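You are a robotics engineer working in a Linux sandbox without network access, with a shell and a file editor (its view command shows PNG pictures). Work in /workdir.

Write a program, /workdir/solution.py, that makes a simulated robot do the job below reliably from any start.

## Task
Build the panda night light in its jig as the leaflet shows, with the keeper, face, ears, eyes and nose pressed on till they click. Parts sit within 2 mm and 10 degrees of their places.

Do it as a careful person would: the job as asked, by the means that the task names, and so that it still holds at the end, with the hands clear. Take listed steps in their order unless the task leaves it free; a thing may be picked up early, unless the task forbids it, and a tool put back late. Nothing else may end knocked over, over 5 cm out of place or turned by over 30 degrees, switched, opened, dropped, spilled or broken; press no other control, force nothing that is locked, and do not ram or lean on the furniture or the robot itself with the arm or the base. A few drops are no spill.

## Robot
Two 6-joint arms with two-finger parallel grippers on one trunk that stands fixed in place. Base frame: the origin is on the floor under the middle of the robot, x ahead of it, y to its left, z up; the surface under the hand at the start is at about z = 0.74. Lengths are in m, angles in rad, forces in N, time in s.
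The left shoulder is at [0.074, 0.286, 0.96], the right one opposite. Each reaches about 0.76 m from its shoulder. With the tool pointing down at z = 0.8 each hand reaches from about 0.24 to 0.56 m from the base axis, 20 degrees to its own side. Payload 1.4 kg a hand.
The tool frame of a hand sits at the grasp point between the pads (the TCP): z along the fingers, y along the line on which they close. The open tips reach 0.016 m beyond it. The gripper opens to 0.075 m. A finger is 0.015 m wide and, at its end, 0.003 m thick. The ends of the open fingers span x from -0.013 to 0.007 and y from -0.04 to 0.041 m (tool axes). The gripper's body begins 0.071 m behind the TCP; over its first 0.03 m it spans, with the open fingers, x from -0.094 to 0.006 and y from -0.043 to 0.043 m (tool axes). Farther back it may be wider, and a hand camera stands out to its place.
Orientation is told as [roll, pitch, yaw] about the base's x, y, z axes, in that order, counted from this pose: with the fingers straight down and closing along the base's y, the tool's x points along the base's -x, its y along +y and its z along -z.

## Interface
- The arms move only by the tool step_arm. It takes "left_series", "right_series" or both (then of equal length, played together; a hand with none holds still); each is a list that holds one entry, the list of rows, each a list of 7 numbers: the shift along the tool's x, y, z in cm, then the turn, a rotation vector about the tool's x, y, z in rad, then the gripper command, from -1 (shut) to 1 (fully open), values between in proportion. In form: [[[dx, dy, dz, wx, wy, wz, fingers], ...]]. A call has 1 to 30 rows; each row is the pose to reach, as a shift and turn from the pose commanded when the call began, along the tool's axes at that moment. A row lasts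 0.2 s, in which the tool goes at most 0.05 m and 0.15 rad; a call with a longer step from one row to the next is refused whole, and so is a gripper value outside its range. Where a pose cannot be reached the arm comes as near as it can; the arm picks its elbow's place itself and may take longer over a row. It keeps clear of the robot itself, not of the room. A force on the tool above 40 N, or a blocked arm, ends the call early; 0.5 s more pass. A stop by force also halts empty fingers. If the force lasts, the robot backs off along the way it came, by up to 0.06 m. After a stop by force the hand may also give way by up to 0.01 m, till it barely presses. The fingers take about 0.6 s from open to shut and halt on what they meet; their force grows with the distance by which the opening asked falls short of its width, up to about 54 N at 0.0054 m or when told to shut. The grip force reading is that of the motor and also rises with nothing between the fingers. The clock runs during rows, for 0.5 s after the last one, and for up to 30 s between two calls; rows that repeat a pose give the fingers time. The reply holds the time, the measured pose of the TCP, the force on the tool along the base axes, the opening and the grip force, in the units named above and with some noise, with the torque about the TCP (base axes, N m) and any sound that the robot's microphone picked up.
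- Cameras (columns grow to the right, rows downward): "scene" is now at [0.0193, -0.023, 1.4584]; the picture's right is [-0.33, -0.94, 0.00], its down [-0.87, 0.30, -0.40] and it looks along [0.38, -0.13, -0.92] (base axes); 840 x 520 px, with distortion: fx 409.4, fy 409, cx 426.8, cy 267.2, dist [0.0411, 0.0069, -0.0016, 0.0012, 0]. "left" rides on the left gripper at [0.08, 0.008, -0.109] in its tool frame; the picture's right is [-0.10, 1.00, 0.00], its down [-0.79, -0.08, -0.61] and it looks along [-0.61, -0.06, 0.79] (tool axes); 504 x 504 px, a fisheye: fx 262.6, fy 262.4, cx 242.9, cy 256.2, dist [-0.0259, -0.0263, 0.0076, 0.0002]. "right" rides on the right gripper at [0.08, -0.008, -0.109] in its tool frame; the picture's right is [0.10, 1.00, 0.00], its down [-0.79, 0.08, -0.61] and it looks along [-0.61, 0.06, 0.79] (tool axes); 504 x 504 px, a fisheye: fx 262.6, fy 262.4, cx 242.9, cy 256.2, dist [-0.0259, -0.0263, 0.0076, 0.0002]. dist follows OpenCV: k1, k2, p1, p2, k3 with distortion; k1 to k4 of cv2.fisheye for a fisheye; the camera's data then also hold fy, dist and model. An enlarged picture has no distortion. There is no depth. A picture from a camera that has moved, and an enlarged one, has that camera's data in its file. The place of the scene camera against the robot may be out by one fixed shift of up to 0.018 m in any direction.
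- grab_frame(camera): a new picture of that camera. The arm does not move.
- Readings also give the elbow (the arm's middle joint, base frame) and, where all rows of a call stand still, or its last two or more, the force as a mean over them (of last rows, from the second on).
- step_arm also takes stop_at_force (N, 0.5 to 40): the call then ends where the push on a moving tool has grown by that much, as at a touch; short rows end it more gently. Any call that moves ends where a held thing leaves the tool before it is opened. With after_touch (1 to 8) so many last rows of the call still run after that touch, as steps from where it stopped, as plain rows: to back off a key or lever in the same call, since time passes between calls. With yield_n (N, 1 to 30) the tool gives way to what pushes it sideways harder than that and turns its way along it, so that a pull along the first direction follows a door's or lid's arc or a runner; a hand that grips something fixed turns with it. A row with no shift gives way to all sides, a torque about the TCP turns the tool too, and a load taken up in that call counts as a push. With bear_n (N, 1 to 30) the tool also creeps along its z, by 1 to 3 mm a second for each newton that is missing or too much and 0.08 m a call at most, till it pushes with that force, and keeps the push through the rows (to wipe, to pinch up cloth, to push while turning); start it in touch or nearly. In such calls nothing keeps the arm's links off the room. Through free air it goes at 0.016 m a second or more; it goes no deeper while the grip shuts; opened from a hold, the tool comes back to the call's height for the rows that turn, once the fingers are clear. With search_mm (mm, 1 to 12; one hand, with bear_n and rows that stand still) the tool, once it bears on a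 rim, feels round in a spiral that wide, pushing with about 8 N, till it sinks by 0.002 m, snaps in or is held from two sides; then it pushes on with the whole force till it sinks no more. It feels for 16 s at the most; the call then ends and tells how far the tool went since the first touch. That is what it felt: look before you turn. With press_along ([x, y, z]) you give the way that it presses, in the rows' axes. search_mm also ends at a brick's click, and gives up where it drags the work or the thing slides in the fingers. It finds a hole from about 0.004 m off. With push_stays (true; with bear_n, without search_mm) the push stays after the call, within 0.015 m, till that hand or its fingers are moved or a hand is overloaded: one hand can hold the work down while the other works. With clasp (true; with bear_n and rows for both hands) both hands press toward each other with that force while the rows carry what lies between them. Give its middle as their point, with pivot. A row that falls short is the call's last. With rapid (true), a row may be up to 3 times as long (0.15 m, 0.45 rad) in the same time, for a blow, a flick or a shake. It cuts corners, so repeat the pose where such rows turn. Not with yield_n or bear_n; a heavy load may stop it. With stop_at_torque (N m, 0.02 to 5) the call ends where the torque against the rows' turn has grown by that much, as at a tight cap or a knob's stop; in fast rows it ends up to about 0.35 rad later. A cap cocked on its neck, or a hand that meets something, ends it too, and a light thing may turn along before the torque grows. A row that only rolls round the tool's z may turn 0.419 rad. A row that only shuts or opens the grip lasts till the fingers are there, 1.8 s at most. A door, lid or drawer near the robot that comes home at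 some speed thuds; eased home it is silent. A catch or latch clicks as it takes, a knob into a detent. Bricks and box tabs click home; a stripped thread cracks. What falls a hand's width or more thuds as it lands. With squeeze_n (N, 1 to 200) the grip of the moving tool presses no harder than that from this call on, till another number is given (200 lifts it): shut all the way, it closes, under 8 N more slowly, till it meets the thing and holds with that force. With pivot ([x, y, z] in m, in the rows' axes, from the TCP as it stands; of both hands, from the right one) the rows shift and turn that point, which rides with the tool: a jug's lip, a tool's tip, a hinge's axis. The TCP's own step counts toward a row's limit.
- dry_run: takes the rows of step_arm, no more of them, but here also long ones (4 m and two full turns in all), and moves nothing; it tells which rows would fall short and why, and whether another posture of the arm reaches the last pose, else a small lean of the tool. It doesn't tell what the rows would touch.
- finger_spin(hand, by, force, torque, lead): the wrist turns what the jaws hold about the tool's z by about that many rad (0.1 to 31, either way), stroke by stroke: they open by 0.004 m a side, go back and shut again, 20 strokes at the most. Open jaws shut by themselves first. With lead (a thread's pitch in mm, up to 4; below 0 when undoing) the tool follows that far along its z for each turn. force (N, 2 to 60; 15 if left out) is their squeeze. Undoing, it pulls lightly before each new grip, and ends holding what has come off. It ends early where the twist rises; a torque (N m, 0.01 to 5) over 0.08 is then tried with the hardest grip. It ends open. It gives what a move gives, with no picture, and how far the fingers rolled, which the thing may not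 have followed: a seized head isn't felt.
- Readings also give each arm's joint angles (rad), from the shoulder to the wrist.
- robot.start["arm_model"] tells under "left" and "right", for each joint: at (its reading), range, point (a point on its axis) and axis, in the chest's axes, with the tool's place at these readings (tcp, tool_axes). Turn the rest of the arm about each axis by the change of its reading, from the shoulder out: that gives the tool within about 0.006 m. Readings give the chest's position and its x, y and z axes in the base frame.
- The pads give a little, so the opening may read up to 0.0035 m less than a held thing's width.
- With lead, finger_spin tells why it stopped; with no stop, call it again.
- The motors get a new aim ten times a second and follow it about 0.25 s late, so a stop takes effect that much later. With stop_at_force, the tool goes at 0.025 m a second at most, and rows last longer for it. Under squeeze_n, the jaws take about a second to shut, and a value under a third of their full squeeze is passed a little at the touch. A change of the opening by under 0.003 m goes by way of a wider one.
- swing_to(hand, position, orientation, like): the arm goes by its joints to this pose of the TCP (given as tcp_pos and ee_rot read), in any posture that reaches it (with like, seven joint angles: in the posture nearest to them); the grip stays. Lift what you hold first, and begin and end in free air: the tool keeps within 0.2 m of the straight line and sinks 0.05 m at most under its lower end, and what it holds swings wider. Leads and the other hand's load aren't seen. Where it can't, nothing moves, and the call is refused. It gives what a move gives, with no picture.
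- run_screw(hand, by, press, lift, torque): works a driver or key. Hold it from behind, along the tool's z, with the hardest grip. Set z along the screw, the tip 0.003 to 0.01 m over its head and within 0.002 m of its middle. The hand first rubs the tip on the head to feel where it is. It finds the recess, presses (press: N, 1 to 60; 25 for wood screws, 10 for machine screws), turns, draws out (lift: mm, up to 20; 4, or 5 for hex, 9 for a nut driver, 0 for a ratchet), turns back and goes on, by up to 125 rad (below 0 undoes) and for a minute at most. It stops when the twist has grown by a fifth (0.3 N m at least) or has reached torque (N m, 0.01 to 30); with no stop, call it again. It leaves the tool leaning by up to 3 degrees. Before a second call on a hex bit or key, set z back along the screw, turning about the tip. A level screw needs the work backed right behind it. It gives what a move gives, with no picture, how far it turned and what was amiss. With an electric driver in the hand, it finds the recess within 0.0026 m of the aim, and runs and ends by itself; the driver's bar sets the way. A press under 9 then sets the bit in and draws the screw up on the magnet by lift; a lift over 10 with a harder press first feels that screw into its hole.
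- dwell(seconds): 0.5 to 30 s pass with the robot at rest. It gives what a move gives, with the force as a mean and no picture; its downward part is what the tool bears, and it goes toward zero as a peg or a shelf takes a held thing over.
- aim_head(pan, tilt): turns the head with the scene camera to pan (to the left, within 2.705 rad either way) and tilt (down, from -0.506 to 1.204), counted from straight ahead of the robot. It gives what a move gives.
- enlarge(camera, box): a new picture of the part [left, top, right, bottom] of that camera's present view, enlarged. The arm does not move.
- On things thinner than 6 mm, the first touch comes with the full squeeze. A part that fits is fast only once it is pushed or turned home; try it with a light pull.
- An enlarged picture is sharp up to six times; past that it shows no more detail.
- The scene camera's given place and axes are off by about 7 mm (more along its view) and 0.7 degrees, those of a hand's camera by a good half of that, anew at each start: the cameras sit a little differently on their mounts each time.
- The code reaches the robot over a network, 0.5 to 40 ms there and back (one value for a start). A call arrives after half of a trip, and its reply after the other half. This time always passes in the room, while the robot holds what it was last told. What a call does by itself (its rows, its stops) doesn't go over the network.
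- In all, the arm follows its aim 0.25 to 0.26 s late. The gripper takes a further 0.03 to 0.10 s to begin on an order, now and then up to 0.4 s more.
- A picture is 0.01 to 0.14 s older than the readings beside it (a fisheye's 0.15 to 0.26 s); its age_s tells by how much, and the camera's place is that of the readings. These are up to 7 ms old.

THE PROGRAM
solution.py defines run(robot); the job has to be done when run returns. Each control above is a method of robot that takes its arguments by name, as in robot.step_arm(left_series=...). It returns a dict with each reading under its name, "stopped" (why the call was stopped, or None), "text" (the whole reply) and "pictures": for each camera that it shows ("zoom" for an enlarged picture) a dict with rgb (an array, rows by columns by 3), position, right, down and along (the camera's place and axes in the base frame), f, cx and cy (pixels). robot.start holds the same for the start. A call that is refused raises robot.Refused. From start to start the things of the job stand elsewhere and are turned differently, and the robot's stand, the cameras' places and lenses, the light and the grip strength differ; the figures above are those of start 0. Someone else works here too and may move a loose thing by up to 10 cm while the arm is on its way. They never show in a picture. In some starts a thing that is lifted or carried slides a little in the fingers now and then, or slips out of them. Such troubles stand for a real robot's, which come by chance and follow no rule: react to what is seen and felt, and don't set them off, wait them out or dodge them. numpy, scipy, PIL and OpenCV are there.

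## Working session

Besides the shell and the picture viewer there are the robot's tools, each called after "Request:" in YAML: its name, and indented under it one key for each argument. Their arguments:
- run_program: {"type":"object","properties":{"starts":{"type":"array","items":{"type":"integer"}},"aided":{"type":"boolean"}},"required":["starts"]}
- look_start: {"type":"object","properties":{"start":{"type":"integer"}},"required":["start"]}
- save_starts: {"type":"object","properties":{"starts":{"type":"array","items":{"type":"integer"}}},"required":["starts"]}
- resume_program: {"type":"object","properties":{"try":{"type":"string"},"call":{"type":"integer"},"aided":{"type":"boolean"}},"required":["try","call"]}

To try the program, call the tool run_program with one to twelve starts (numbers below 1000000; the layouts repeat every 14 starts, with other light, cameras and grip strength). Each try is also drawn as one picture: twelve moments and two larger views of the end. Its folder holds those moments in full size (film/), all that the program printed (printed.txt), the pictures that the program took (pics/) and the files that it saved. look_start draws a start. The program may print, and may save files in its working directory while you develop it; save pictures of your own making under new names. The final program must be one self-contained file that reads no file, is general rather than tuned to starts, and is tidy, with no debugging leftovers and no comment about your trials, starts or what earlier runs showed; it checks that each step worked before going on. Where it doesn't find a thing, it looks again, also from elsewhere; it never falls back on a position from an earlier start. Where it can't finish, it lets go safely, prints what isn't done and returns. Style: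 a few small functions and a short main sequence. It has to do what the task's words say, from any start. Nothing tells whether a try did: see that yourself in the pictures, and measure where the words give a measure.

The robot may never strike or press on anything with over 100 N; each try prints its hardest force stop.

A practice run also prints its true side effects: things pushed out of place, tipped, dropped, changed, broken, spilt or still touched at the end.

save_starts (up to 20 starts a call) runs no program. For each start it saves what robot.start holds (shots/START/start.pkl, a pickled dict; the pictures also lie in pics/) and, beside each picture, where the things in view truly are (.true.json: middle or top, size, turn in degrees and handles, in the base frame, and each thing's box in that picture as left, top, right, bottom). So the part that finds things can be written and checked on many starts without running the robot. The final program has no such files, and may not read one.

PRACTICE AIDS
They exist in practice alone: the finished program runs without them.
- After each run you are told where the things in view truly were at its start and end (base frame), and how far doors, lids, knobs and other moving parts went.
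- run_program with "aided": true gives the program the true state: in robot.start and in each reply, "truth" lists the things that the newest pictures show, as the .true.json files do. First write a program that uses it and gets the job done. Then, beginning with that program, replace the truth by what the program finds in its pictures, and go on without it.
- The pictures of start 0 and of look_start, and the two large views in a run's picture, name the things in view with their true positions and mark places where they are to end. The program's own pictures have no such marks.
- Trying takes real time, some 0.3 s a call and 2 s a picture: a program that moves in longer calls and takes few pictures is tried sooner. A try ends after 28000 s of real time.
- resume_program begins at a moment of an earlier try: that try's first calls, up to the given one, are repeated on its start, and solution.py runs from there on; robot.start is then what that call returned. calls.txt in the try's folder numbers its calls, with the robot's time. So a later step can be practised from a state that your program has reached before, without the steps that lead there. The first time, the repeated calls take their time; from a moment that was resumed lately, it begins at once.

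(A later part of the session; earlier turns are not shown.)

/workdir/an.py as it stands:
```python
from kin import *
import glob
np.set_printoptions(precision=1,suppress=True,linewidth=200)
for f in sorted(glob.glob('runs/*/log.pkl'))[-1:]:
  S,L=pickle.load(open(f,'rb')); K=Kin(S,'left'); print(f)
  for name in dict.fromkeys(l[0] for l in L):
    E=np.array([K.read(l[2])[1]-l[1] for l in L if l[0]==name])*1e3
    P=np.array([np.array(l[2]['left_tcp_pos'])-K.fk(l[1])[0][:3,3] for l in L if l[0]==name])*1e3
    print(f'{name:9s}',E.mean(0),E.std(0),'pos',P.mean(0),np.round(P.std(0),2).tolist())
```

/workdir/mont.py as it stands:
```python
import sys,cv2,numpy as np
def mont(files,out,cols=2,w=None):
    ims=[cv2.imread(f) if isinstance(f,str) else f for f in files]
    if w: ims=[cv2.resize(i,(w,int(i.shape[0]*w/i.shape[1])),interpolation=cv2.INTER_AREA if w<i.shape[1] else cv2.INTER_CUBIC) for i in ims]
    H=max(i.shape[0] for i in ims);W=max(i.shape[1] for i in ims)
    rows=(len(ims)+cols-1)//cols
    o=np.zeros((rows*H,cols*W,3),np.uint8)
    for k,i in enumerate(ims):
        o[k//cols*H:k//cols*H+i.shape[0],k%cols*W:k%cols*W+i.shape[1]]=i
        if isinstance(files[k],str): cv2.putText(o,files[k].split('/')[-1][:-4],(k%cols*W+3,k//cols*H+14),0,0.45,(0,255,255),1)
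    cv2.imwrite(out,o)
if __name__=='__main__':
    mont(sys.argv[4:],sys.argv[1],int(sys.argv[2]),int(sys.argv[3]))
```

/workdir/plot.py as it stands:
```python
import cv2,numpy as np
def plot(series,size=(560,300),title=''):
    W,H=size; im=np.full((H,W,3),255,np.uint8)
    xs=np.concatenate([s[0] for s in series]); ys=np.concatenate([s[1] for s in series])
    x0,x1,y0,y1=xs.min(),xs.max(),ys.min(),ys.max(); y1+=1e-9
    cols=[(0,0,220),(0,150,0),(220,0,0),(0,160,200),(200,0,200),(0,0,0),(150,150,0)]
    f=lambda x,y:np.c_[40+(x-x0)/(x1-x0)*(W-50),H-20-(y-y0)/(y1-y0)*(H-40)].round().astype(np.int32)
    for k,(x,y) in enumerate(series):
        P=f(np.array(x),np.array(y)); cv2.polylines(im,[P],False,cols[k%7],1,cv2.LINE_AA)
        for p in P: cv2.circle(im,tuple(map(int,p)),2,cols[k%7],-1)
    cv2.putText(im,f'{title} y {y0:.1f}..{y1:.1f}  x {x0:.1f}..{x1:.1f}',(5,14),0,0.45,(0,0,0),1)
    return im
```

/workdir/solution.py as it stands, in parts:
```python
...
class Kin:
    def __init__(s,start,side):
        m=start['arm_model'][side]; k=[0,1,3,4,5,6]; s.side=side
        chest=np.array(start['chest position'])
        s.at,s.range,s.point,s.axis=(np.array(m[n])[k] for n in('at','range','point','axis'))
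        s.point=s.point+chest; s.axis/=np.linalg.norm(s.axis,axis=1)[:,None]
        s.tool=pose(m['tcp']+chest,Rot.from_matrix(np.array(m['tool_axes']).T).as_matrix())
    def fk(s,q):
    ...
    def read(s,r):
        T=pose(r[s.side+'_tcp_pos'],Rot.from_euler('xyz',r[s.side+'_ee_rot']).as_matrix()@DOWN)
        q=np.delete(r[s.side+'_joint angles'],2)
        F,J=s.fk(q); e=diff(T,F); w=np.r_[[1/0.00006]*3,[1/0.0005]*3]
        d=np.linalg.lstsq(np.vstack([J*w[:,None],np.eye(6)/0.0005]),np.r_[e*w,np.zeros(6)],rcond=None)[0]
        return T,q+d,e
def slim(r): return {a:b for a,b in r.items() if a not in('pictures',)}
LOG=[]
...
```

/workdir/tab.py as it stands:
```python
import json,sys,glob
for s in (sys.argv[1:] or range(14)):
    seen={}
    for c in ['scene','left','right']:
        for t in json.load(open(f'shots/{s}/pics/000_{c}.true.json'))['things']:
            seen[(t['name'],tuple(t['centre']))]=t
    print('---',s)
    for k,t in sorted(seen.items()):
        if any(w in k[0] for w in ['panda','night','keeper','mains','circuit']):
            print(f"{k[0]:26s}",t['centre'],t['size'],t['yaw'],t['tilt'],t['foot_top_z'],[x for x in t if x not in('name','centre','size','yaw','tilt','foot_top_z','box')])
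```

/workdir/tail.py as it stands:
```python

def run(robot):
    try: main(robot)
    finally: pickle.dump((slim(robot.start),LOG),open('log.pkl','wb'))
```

Request:
run_program:
  starts: [15]

```text
start 15: the program crashed; ended at 58 s after 33 calls; force stops 0; side effects: none; picture: runs/009_start15/film.png
truly, at the start (base frame, m): green circuit board middle [0.365, 0.125, 0.766], turned -90.0 degrees; flat mains blade middle [0.445, 0.129, 0.766], turned -90.0 degrees; flat mains blade middle [0.445, 0.091, 0.766], turned -90.0 degrees; orange pin keeper middle [0.516, 0.048, 0.748], turned 101.0 degrees; white panda face middle [0.461, -0.187, 0.76], turned 165.0 degrees; black panda ear middle [0.312, -0.189, 0.761], turned -39.0 degrees; black panda ear middle [0.379, -0.14, 0.763], turned -80.0 degrees; panda eye middle [0.48, 0.134, 0.759], turned -35.0 degrees; panda eye middle [0.51, -0.053, 0.747], turned 32.0 degrees; pink panda nose middle [0.277, 0.01, 0.747], turned -59.0 degrees; black shade ring middle [0.36, 0.395, 0.758], turned -90.0 degrees; round white bulb middle [0.357, 0.295, 0.791], turned -90.0 degrees; night light back shell middle [0.441, -0.005, 0.783], turned -90.0 degrees; night light work board middle [0.4, -0.005, 0.759], turned -90.0 degrees; shaded lamp work board middle [0.425, 0.51, 0.757], turned -90.0 degrees; lamp plinth middle [0.475, 0.51, 0.769], turned -90.0 degrees
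truly, at the end (base frame, m): green circuit board middle [0.365, 0.125, 0.766], turned -90.0 degrees; flat mains blade middle [0.445, 0.091, 0.766], turned -90.0 degrees; orange pin keeper middle [0.516, 0.048, 0.748], turned 101.0 degrees; white panda face middle [0.461, -0.187, 0.76], turned 165.0 degrees; black panda ear middle [0.312, -0.189, 0.761], turned -39.0 degrees; black panda ear middle [0.379, -0.14, 0.763], turned -80.0 degrees; panda eye middle [0.48, 0.134, 0.759], turned -35.0 degrees; panda eye middle [0.51, -0.053, 0.747], turned 32.0 degrees; pink panda nose middle [0.277, 0.01, 0.747], turned -59.0 degrees; night light back shell middle [0.441, -0.005, 0.783], turned -90.0 degrees; night light work board middle [0.4, -0.005, 0.759], turned -90.0 degrees; round white bulb middle [0.357, 0.295, 0.791], turned -90.0 degrees; pink outlet face middle [0.327, -0.38, 0.758], turned -90.0 degrees; pink outlet face middle [0.39, -0.38, 0.758], turned -90.0 degrees; pink outlet face middle [0.39, -0.315, 0.758], turned -90.0 degrees; enamel lamp shade middle [0.475, 0.315, 0.763], turned -90.0 degrees
Traceback (most recent call last):
  File "solution.py", line 66, in run
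    try: main(robot)
         ~~~~^^^^^^^
  File "solution.py", line 61, in main
    r=play([q+(-1)**i*s*d*(2.5-2*i/n) for i in range(n)]+[q])
  File "solution.py", line 50, in play
    return robot.step_arm(left_series=[rows])
           ~~~~~~~~~~~~~~^^^^^^^^^^^^^^^^^^^^
Refused: row 2 steps farther than a row can; nothing moved
```

```bash
cd /workdir; python3 an.py
```

```text
runs/009_start15/log.pkl
fast      [-0.9  1.2  1.9  5.7 -2.8 -3. ] [2.  3.5 5.3 2.8 0.7 2.6] pos [-1.8  1.1 -0.6] [0.92, 0.63, 0.71]
mid       [-0.6  5.6 -2.2  7.1 -2.2 -1.5] [0.8 1.5 3.3 3.3 2.  1.5] pos [-1.5  0.8 -1.4] [0.26, 0.24, 0.5]
slow      [-1.1  2.4  0.1  3.4 -1.6 -2.8] [0.9 1.3 1.9 1.5 1.3 1.3] pos [-0.8  0.9 -0.8] [0.3, 0.45, 0.36]
midsmall  [ 0.8  1.2 -0.3  3.8 -1.  -0.4] [1.8 2.9 3.7 3.6 1.6 1.9] pos [-1.1  0.1 -0.3] [0.55, 0.63, 0.54]
midrec    [-0.8  3.8 -1.6  6.  -1.6 -2. ] [1.3 3.1 5.1 2.6 1.4 1.3] pos [-1.1  0.9 -0.9] [0.8, 0.3, 0.49]
```

```bash
cd /workdir
cat > kin.py <<'E'
import numpy as np, pickle, cv2
from scipy.spatial.transform import Rotation as Rot
DOWN = np.diag([-1., 1., -1.])
X,Y,Z=np.eye(3)
def rot(v): return Rot.from_rotvec(v).as_matrix()
def pose(p=(0,0,0), R=np.eye(3)):
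    p,R=np.asarray(p,float),np.asarray(R,float)
    T=np.zeros(np.broadcast_shapes(p.shape[:-1],R.shape[:-2])+(4,4)); T[...,:3,:3]=R; T[...,:3,3]=p; T[...,3,3]=1; return T
def turn(axis,a): return pose(R=rot(np.multiply.outer(a,axis)))
def rotvec(R): return Rot.from_matrix(R).as_rotvec()
inv=np.linalg.inv
def unit(v): return v/np.linalg.norm(v,axis=-1,keepdims=True)
def carry(T,p): return p@np.swapaxes(T[...,:3,:3],-1,-2)+T[...,None,:3,3] if np.ndim(p)>1 else T[...,:3,:3]@p+T[...,:3,3]
def diff(A,B): return np.r_[A[:3,3]-B[:3,3], rotvec(A[:3,:3]@B[:3,:3].T)]
def nudge(T,d): return pose(T[:3,3]+d[:3],rot(d[3:])@T[:3,:3])
def angle(a,b,n):
    return np.arctan2((np.cross(a,b)*n).sum(-1),(a*b).sum(-1)-(a*n).sum(-1)*(b*n).sum(-1))
class Kin:
    def __init__(s,start,side):
        m=start['arm_model'][side]; k=[0,1,3,4,5,6]; s.side=side
        chest=np.array(start['chest position'])
        s.at,s.range,s.point,s.axis=(np.array(m[n])[k] for n in('at','range','point','axis'))
        s.point=s.point+chest; s.axis=unit(s.axis)
        s.tool=pose(m['tcp']+chest,Rot.from_matrix(np.array(m['tool_axes']).T).as_matrix())
    def fk(s,q):
        T=np.eye(4); P=[];A=[]
        for p,a,d in zip(s.point,s.axis,q-s.at):
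            P.append(T[:3,:3]@p+T[:3,3]);A.append(T[:3,:3]@a)
            R=rot(a*d); T=T@pose(p-R@p,R)
        T=T@s.tool; A=np.array(A)
        return T,np.vstack([np.cross(A,T[:3,3]-np.array(P)).T,A.T])
    def ik(s,T):
        """joint angles and margin to limits"""
        p,a=s.point,s.axis; n=a[1]
        w=p[5]+a[5]*((p[4]-p[5])@a[5])
        M=np.reshape(T,(-1,4,4))@inv(s.tool); W=carry(M,w)-p[0]
        d0=angle(np.cross(n,Z),W,a[0]); back=rot(-d0[:,None]*a[0])
        W=np.einsum('nij,nj->ni',back,W)+p[0]; R=back@M[:,:3,:3]; roll=R@a[5]
        a4=unit(np.cross(n,roll))*np.sign(np.cross(n,a[5])@a[4])
        pitch=angle(a[4],a4,n); Rp=rot(pitch[:,None]*n)
        d4=angle(Rp@a[5],roll,a4); d5=angle(a4,R@a[4],roll)
        flat=lambda v:v@np.cross(n,Z)-1j*(v@Z)
        u,f,t=flat(p[2]-p[1]),flat(p[3]-p[2]),flat(W+Rp@(p[3]-w)-p[1])
        c=(abs(t)**2-abs(u)**2-abs(f)**2)/(2*abs(u)*abs(f)); bend=np.arccos(np.clip(c,-1,1))
        d2=bend-np.angle(f/u); d1=np.angle(t/(u+f*np.exp(1j*d2)))
        q=s.at+np.c_[d0,d1,d2,pitch-d1-d2,d4,d5]; mid=s.range.mean(1); q=(q-mid+np.pi)%(2*np.pi)-np.pi+mid
        margin=np.minimum(np.minimum(q-s.range[:,0],s.range[:,1]-q).min(1),(bend-0.3)/2)
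        return q.reshape(np.shape(T)[:-2]+(6,)),margin.reshape(np.shape(T)[:-2])
    def read(s,r):
        return pose(r[s.side+'_tcp_pos'],Rot.from_euler('xyz',r[s.side+'_ee_rot']).as_matrix()@DOWN)
class Arm(Kin):
    def __init__(s,robot,side):
        super().__init__(robot.start,side); s.robot=robot; s.grip=1
    def swing(s,T):
        s.r=s.robot.swing_to(hand=s.side,position=list(T[:3,3]),orientation=list(Rot.from_matrix(T[:3,:3]@DOWN).as_euler('xyz'))); s.cmd=T
    def play(s,Ts,**k):
        for i in range(0,len(Ts),30):
            rows=[]
            for N in Ts[i:i+30]:
                D=inv(s.cmd)@N; rows.append([*(D[:3,3]*100),*rotvec(D[:3,:3]),s.grip])
            s.r=s.robot.step_arm(**{s.side+'_series':[rows]},**k); s.cmd=N
            if s.r['stopped']: print('STOPPED',s.r['stopped'])
        return s.r
    def go(s,T,hold=1):
        q0,q1=s.ik(s.cmd)[0],s.ik(T)[0]
        n=1
        while True:
            Ts=[s.cmd]+[pose(s.cmd[:3,3]+(T[:3,3]-s.cmd[:3,3])*u,s.fk(q0+(q1-q0)*u)[0][:3,:3]) for u in np.arange(1,n+1)/n]
            d=np.array([diff(a,b) for a,b in zip(Ts,Ts[1:])])
            if np.linalg.norm(d[:,:3],axis=1).max()<0.045 and np.linalg.norm(d[:,3:],axis=1).max()<0.14: break
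            n+=1
        return s.play(Ts[1:]+[T]*hold)
def cam_pose(pic): return pose(pic['position'],Rot.from_matrix(np.c_[pic['right'],pic['down'],pic['along']]).as_matrix())
def project(pic,P):
    """pixels of points given in the camera's frame"""
    P=np.asarray(P,float); xy=P[...,:2]/P[...,2:]; k=pic.get('dist')
    if pic.get('model')=='fisheye':
        r=np.linalg.norm(P[...,:2],axis=-1,keepdims=True)+1e-12; t=np.arctan2(r,P[...,2:])
        xy=P[...,:2]/r*t*np.polyval([*k[::-1],1],t*t)
    elif k is not None:
        xy=xy*np.polyval([k[1],k[0],1],(xy**2).sum(-1,keepdims=True))
    return xy*[pic['f'],pic.get('fy',pic['f'])]+[pic['cx'],pic['cy']]
def slim(r): return {a:b for a,b in r.items() if a not in('pictures',)}
LOG=[]
E
python3 - <<'E'
from kin import *
S=pickle.load(open('shots/0/start.pkl','rb')); rng=np.random.default_rng(0)
for side in ('left','right'):
    K=Kin(S,side); e=[]
    for i in range(200):
        q=K.at+rng.normal(0,.3,6); q2,m=K.ik(K.fk(q)[0]); e.append(np.abs(q2-q).max())
    print(np.percentile(e,[50,90,100]))
    print(np.round(inv(K.read(S))@cam_pose(S['pictures'][side]),4))
E
cat > exp.py <<'E'
def main(robot):
    A={s:Arm(robot,s) for s in('left','right')}
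    home={'left':pose([0.25,0.35,1.0],DOWN),'right':pose([0.25,-0.35,1.0],DOWN)}
    for s in A: A[s].swing(home[s])
    robot.aim_head(pan=0,tilt=0.95)
    r=robot.grab_frame(camera='scene'); LOG.append(('scene',None,r))
    sc=r['pictures']['scene']
    things={}
    for t in robot.start['truth']+r['truth']: things[(t['name'],tuple(t['centre']))]=t
    shell=[np.array(t['centre']) for t in things.values() if 'back shell' in t['name']][0]
    def zoom(cam,pic,C,Xw,rad,tag):
        P=carry(inv(C),Xw); u=project(pic,P); h=rad/np.linalg.norm(P)*pic['f']
        r=robot.enlarge(camera=cam,box=[int(u[0]-h),int(u[1]-h),int(u[0]+h),int(u[1]+h)]); LOG.append((tag,cam,r))
    zoom('scene',sc,cam_pose(sc),shell,0.085,'shell')
    for side,a in A.items():
        pic=robot.start['pictures'][side]; M=inv(a.read(robot.start))@cam_pose(pic); sg=1 if side=='left' else -1
        def view(Xw,yaw,pitch,roll,d,off):
            R=rot(Z*yaw)@rot(-Y*pitch)@rot(X*roll)@DOWN; Rc=R@M[:3,:3]
            return pose(Xw-Rc@np.array([0,-off,1.])*d-R@M[:3,3],R)
        n=0
        for yaw,pitch,roll,d in [(0,0,0,.2),(0,.3,0,.2),(0,.6,0,.2),(-.6,.6,0,.2),(-.6,.2,0,.25),(-.6,0,0,.17),(-1.3,0.3,0,.19),(-1.9,.3,0,.19),(-1.9,-.3,0,.19),(-1.2,0,0,.3),(0,0,0,.3),(.6,0,0,.2),(1.0,-.4,0,.2),(0.3,0,-.4,.2),(0,0.1,0,.18)]:
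            T=view(shell,yaw*sg,pitch,roll*sg,d,0.35)
            if T[2,3]<0.845: T[2,3]=0.845
            if a.ik(T)[1]<0.03: print('skip',side,yaw,pitch,roll); continue
            a.go(T,3)
            r=robot.grab_frame(camera=side); LOG.append(('wide',side,r)); p=r['pictures'][side]
            zoom(side,p,cam_pose(p),shell,0.065,'shell')
        a.go(pose([0,0,0.08])@a.cmd); a.go(home[side])
E
cat kin.py exp.py tail.py > solution.py
```

```text
[9.04466762e-05 1.00273904e-04 1.90379806e-04]
[[-0.0967 -0.7877 -0.6084  0.0813]
 [ 0.9953 -0.0755 -0.0605  0.0072]
 [ 0.0018 -0.6114  0.7913 -0.1081]
 [ 0.      0.      0.      1.    ]]
[0.0001426  0.00019217 0.00034269]
[[ 0.0979 -0.788  -0.6079  0.0803]
 [ 0.9952  0.0783  0.0588 -0.0072]
 [ 0.0013 -0.6107  0.7919 -0.1079]
 [ 0.      0.      0.      1.    ]]
```

Request:
run_program:
  starts: [3,17,31,0]
  aided: true

```text
start 3: the program ran to its end; ended at 68 s after 78 calls; force stops 0; side effects: none; picture: runs/010_start3/film.png
truly, at the start (base frame, m): green circuit board middle [0.315, 0.125, 0.766], turned -90.0 degrees; flat mains blade middle [0.395, 0.129, 0.766], turned -90.0 degrees; flat mains blade middle [0.395, 0.091, 0.766], turned -90.0 degrees; orange pin keeper middle [0.226, 0.173, 0.748], turned 114.0 degrees; white panda face middle [0.25, -0.187, 0.759], turned -107.0 degrees; black panda ear middle [0.323, -0.004, 0.761], turned 155.0 degrees; black panda ear middle [0.353, -0.104, 0.761], turned -63.0 degrees; panda eye middle [0.436, -0.063, 0.759], turned 82.0 degrees; panda eye middle [0.478, 0.058, 0.747], turned 148.0 degrees; pink panda nose middle [0.42, 0.139, 0.759], turned 89.0 degrees; round white bulb middle [0.307, 0.295, 0.791], turned -90.0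 degrees; night light back shell middle [0.391, -0.005, 0.783], turned -90.0 degrees; pink outlet face middle [0.34, -0.315, 0.758], turned -90.0 degrees; night light work board middle [0.35, -0.005, 0.759], turned -90.0 degrees; enamel lamp shade middle [0.425, 0.315, 0.763], turned -90.0 degrees; brass contact strip middle [0.4, -0.35, 0.761], turned -90.0 degrees
truly, at the end (base frame, m): green circuit board middle [0.315, 0.125, 0.766], turned -90.0 degrees; flat mains blade middle [0.395, 0.129, 0.766], turned -90.0 degrees; flat mains blade middle [0.395, 0.091, 0.766], turned -90.0 degrees; orange pin keeper middle [0.226, 0.173, 0.748], turned 114.0 degrees; white panda face middle [0.25, -0.187, 0.759], turned -107.0 degrees; black panda ear middle [0.323, -0.004, 0.761], turned 155.0 degrees; black panda ear middle [0.353, -0.104, 0.761], turned -63.0 degrees; panda eye middle [0.436, -0.063, 0.759], turned 82.0 degrees; panda eye middle [0.478, 0.058, 0.747], turned 148.0 degrees; pink panda nose middle [0.42, 0.139, 0.759], turned 89.0 degrees; round white bulb middle [0.307, 0.295, 0.791], turned -90.0 degrees; pink outlet face middle [0.277, -0.38, 0.758], turned -90.0 degrees; black shade ring middle [0.31, 0.395, 0.758], turned -90.0 degrees; pink outlet face middle [0.34, -0.38, 0.758], turned -90.0 degrees; pink outlet face middle [0.34, -0.315, 0.758], turned -90.0 degrees; brass contact strip middle [0.4, -0.35, 0.761], turned -90.0 degrees
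skip left -0.6 0 0
skip left -1.9 -0.3 0
skip left -1.2 0 0
skip left 0 0 0
skip right -1.9 -0.3 0
skip right -1.2 0 0
skip right 0 0 0

start 17: the program ran to its end; ended at 66 s after 78 calls; force stops 0; side effects: none; picture: runs/010_start17/film.png
truly, at the start (base frame, m): green circuit board middle [0.315, 0.125, 0.766], turned -90.0 degrees; flat mains blade middle [0.395, 0.129, 0.766], turned -90.0 degrees; flat mains blade middle [0.395, 0.091, 0.766], turned -90.0 degrees; orange pin keeper middle [0.226, 0.173, 0.748], turned 114.0 degrees; white panda face middle [0.25, -0.187, 0.759], turned -107.0 degrees; black panda ear middle [0.323, -0.004, 0.761], turned 155.0 degrees; black panda ear middle [0.353, -0.104, 0.761], turned -63.0 degrees; panda eye middle [0.436, -0.063, 0.759], turned 82.0 degrees; panda eye middle [0.478, 0.058, 0.747], turned 148.0 degrees; pink panda nose middle [0.42, 0.139, 0.759], turned 89.0 degrees; night light back shell middle [0.391, -0.005, 0.783], turned -90.0 degrees; round white bulb middle [0.307, 0.295, 0.791], turned -90.0 degrees; night light work board middle [0.35, -0.005, 0.759], turned -90.0 degrees; pink outlet face middle [0.34, -0.315, 0.758], turned -90.0 degrees; brass contact strip middle [0.4, -0.35, 0.761], turned -90.0 degrees; enamel lamp shade middle [0.425, 0.315, 0.763], turned -90.0 degrees
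truly, at the end (base frame, m): green circuit board middle [0.315, 0.125, 0.766], turned -90.0 degrees; flat mains blade middle [0.395, 0.129, 0.766], turned -90.0 degrees; flat mains blade middle [0.395, 0.091, 0.766], turned -90.0 degrees; orange pin keeper middle [0.226, 0.173, 0.748], turned 114.0 degrees; white panda face middle [0.25, -0.187, 0.759], turned -107.0 degrees; black panda ear middle [0.323, -0.004, 0.761], turned 155.0 degrees; black panda ear middle [0.353, -0.104, 0.761], turned -63.0 degrees; panda eye middle [0.436, -0.063, 0.759], turned 82.0 degrees; panda eye middle [0.478, 0.058, 0.747], turned 148.0 degrees; pink panda nose middle [0.42, 0.139, 0.759], turned 89.0 degrees; round white bulb middle [0.307, 0.295, 0.791], turned -90.0 degrees; pink outlet face middle [0.277, -0.38, 0.758], turned -90.0 degrees; black shade ring middle [0.31, 0.395, 0.758], turned -90.0 degrees; pink outlet face middle [0.34, -0.38, 0.758], turned -90.0 degrees; pink outlet face middle [0.34, -0.315, 0.758], turned -90.0 degrees; brass contact strip middle [0.4, -0.35, 0.761], turned -90.0 degrees
skip left -0.6 0 0
skip left -1.9 -0.3 0
skip left -1.2 0 0
skip left 0 0 0
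skip right -1.9 -0.3 0
skip right -1.2 0 0
skip right 0 0 0

start 31: the program ran to its end; ended at 68 s after 78 calls; force stops 0; side effects: none; picture: runs/010_start31/film.png
truly, at the start (base frame, m): green circuit board middle [0.315, 0.125, 0.766], turned -90.0 degrees; flat mains blade middle [0.395, 0.129, 0.766], turned -90.0 degrees; flat mains blade middle [0.395, 0.091, 0.766], turned -90.0 degrees; orange pin keeper middle [0.227, 0.173, 0.748], turned 114.0 degrees; white panda face middle [0.25, -0.187, 0.759], turned -107.0 degrees; black panda ear middle [0.323, -0.004, 0.761], turned 155.0 degrees; black panda ear middle [0.353, -0.104, 0.761], turned -63.0 degrees; panda eye middle [0.436, -0.063, 0.759], turned 82.0 degrees; panda eye middle [0.478, 0.058, 0.747], turned 148.0 degrees; pink panda nose middle [0.42, 0.139, 0.759], turned 89.0 degrees; round white bulb middle [0.307, 0.295, 0.791], turned -90.0 degrees; night light back shell middle [0.391, -0.005, 0.783], turned -90.0 degrees; night light work board middle [0.35, -0.005, 0.759], turned -90.0 degrees; pink outlet face middle [0.34, -0.315, 0.758], turned -90.0 degrees; enamel lamp shade middle [0.425, 0.315, 0.763], turned -90.0 degrees; brass contact strip middle [0.4, -0.35, 0.761], turned -90.0 degrees
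truly, at the end (base frame, m): green circuit board middle [0.315, 0.125, 0.766], turned -90.0 degrees; flat mains blade middle [0.395, 0.129, 0.766], turned -90.0 degrees; flat mains blade middle [0.395, 0.091, 0.766], turned -90.0 degrees; orange pin keeper middle [0.227, 0.173, 0.748], turned 114.0 degrees; white panda face middle [0.25, -0.187, 0.759], turned -107.0 degrees; black panda ear middle [0.323, -0.004, 0.761], turned 155.0 degrees; black panda ear middle [0.353, -0.104, 0.761], turned -63.0 degrees; panda eye middle [0.436, -0.063, 0.759], turned 82.0 degrees; panda eye middle [0.478, 0.058, 0.747], turned 148.0 degrees; pink panda nose middle [0.42, 0.139, 0.759], turned 89.0 degrees; round white bulb middle [0.307, 0.295, 0.791], turned -90.0 degrees; pink outlet face middle [0.277, -0.38, 0.758], turned -90.0 degrees; black shade ring middle [0.31, 0.395, 0.758], turned -90.0 degrees; pink outlet face middle [0.34, -0.38, 0.758], turned -90.0 degrees; pink outlet face middle [0.34, -0.315, 0.758], turned -90.0 degrees; brass contact strip middle [0.4, -0.35, 0.761], turned -90.0 degrees
skip left -0.6 0 0
skip left -1.9 -0.3 0
skip left -1.2 0 0
skip left 0 0 0
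skip right -1.9 -0.3 0
skip right -1.2 0 0
skip right 0 0 0

start 0: the program ran to its end; ended at 71 s after 87 calls; force stops 0; side effects: none; picture: runs/010_start0/film.png
truly, at the start (base frame, m): green circuit board middle [0.265, 0.075, 0.766], turned -90.0 degrees; flat mains blade middle [0.345, 0.079, 0.766], turned -90.0 degrees; flat mains blade middle [0.345, 0.041, 0.766], turned -90.0 degrees; orange pin keeper middle [0.249, -0.008, 0.758], turned -142.0 degrees; white panda face middle [0.384, -0.246, 0.76], turned -127.0 degrees; black panda ear middle [0.384, 0.089, 0.761], turned -133.0 degrees; black panda ear middle [0.179, -0.32, 0.748], turned 116.0 degrees; panda eye middle [0.248, -0.108, 0.759], turned -79.0 degrees; panda eye middle [0.23, -0.054, 0.759], turned 138.0 degrees; pink panda nose middle [0.179, -0.052, 0.747], turned -41.0 degrees; night light back shell middle [0.341, -0.055, 0.783], turned -90.0 degrees; pink outlet face middle [0.29, -0.365, 0.758], turned -90.0 degrees; brass contact strip middle [0.35, -0.4, 0.761], turned -90.0 degrees; brass contact strip middle [0.39, -0.4, 0.761], turned -90.0 degrees; night light work board middle [0.3, -0.055, 0.759], turned -90.0 degrees; round white bulb middle [0.257, 0.245, 0.791], turned -90.0 degrees
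truly, at the end (base frame, m): green circuit board middle [0.265, 0.075, 0.766], turned -90.0 degrees; flat mains blade middle [0.345, 0.079, 0.766], turned -90.0 degrees; flat mains blade middle [0.345, 0.041, 0.766], turned -90.0 degrees; orange pin keeper middle [0.249, -0.008, 0.758], turned -142.0 degrees; white panda face middle [0.384, -0.246, 0.76], turned -127.0 degrees; black panda ear middle [0.384, 0.089, 0.761], turned -133.0 degrees; black panda ear middle [0.179, -0.32, 0.748], turned 116.0 degrees; panda eye middle [0.248, -0.108, 0.759], turned -79.0 degrees; panda eye middle [0.23, -0.054, 0.759], turned 138.0 degrees; pink panda nose middle [0.179, -0.052, 0.747], turned -41.0 degrees; round white bulb middle [0.257, 0.245, 0.791], turned -90.0 degrees; black shade ring middle [0.26, 0.345, 0.758], turned -90.0 degrees; pink outlet face middle [0.29, -0.365, 0.758], turned -90.0 degrees; pink outlet face middle [0.227, -0.43, 0.758], turned -90.0 degrees; pink outlet face middle [0.29, -0.43, 0.758], turned -90.0 degrees; brass contact strip middle [0.35, -0.4, 0.761], turned -90.0 degrees
skip left -0.6 0 0
skip left -1.9 -0.3 0
skip left -1.2 0 0
skip left 0 0 0
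```

```bash
cd /workdir; D=$(ls -d runs/*_start3 | tail -1); echo $D; python3 mont.py m.png 6 280 $D/pics/*zoom.png
```

```text
runs/010_start3
```

View /workdir/m.png

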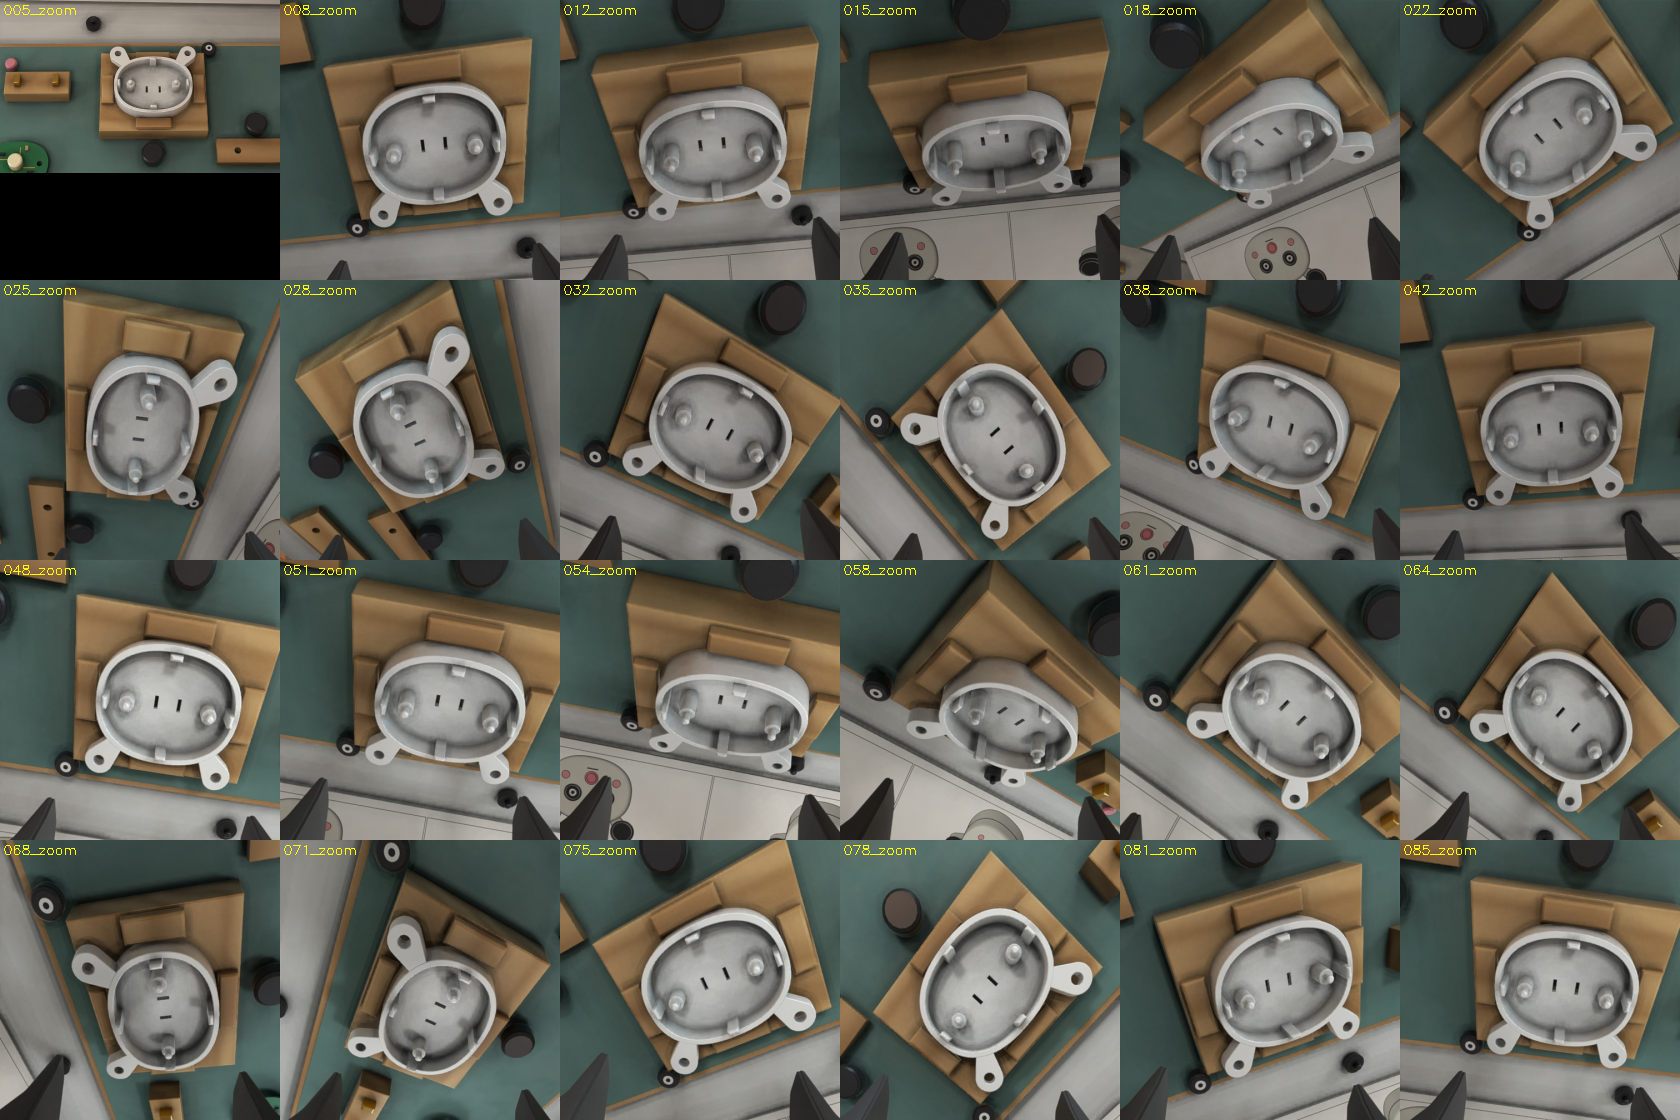

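```bash
cd /workdir; cat > dev.py <<'E'
from kin import *
import json,glob
from mont import mont
from plot import plot
np.set_printoptions(precision=2,suppress=True,linewidth=200)
def load(f):
    d=json.load(open(f[:-4]+'.json')); d['rgb']=cv2.imread(f)[...,::-1].copy(); return d
def ortho(pic,C,T,xr,yr,res,grid=0.01,gain=1):
    """view of plane z=0 of frame T; picture up = +x, left = +y"""
    xs=np.arange(xr[1],xr[0],-res); ys=np.arange(yr[1],yr[0],-res)
    P=np.stack([*np.meshgrid(xs,ys,indexing='ij'),np.zeros((len(xs),len(ys)))],-1).reshape(-1,3)
    u=project(pic,carry(inv(C)@T,P)).reshape(len(xs),len(ys),2).astype(np.float32)
    im=cv2.remap(pic['rgb'],u,None,cv2.INTER_CUBIC)[...,::-1].copy(); im=np.clip(im*float(gain),0,255).astype(np.uint8)
    if grid:
        o=im.copy()
        for x in np.arange(np.ceil(xr[0]/grid),xr[1]/grid)*grid:
            r=int(round((xr[1]-x)/res)); cv2.line(o,(0,r),(9999,r),(255,255,0),1); cv2.putText(im,f'{x*1e3:.0f}',(2,r-2),0,.4,(0,255,255),1)
        for y in np.arange(np.ceil(yr[0]/grid),yr[1]/grid)*grid:
            r=int(round((yr[1]-y)/res)); cv2.line(o,(r,0),(r,9999),(255,255,0),1); cv2.putText(im,f'{y*1e3:.0f}',(r+2,12),0,.4,(0,255,255),1)
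        im=cv2.addWeighted(im,.75,o,.25,0)
    return im
E
python3 - <<'E'
from dev import *
p=load('runs/004_start1/pics/008_zoom.png'); C=cam_pose(p)
def hit(p,C,u,z):
    d=C[:3,:3]@np.array([(u[0]-p['cx'])/p['f'],(u[1]-p['cy'])/p['f'],1]); return C[:3,3]+d*(z-C[2,3])/d[2]
a,b=hit(p,C,(298,183),.786),hit(p,C,(549,181),.786); print(a*1e3,b*1e3,np.linalg.norm(a-b)*1e3)
l,r=hit(p,C,(285,290),.786),hit(p,C,(569,288),.786); c=(l+r)/2; print(c*1e3,np.linalg.norm(l-r)*1e3)
yaw=np.arctan2(-(a-b)[0],(a-b)[1]); print(yaw)
T=pose(c,rot(Z*yaw))
cv2.imwrite('m.png',ortho(p,C,T,(-.075,.055),(-.065,.065),.00013))
E
```

```text
[461.22  27.46 786.  ] [461.84 -41.55 786.  ] 69.01701199595135
[428.87  -7.79 786.  ] 75.97837946038025
0.009090575109428005
```

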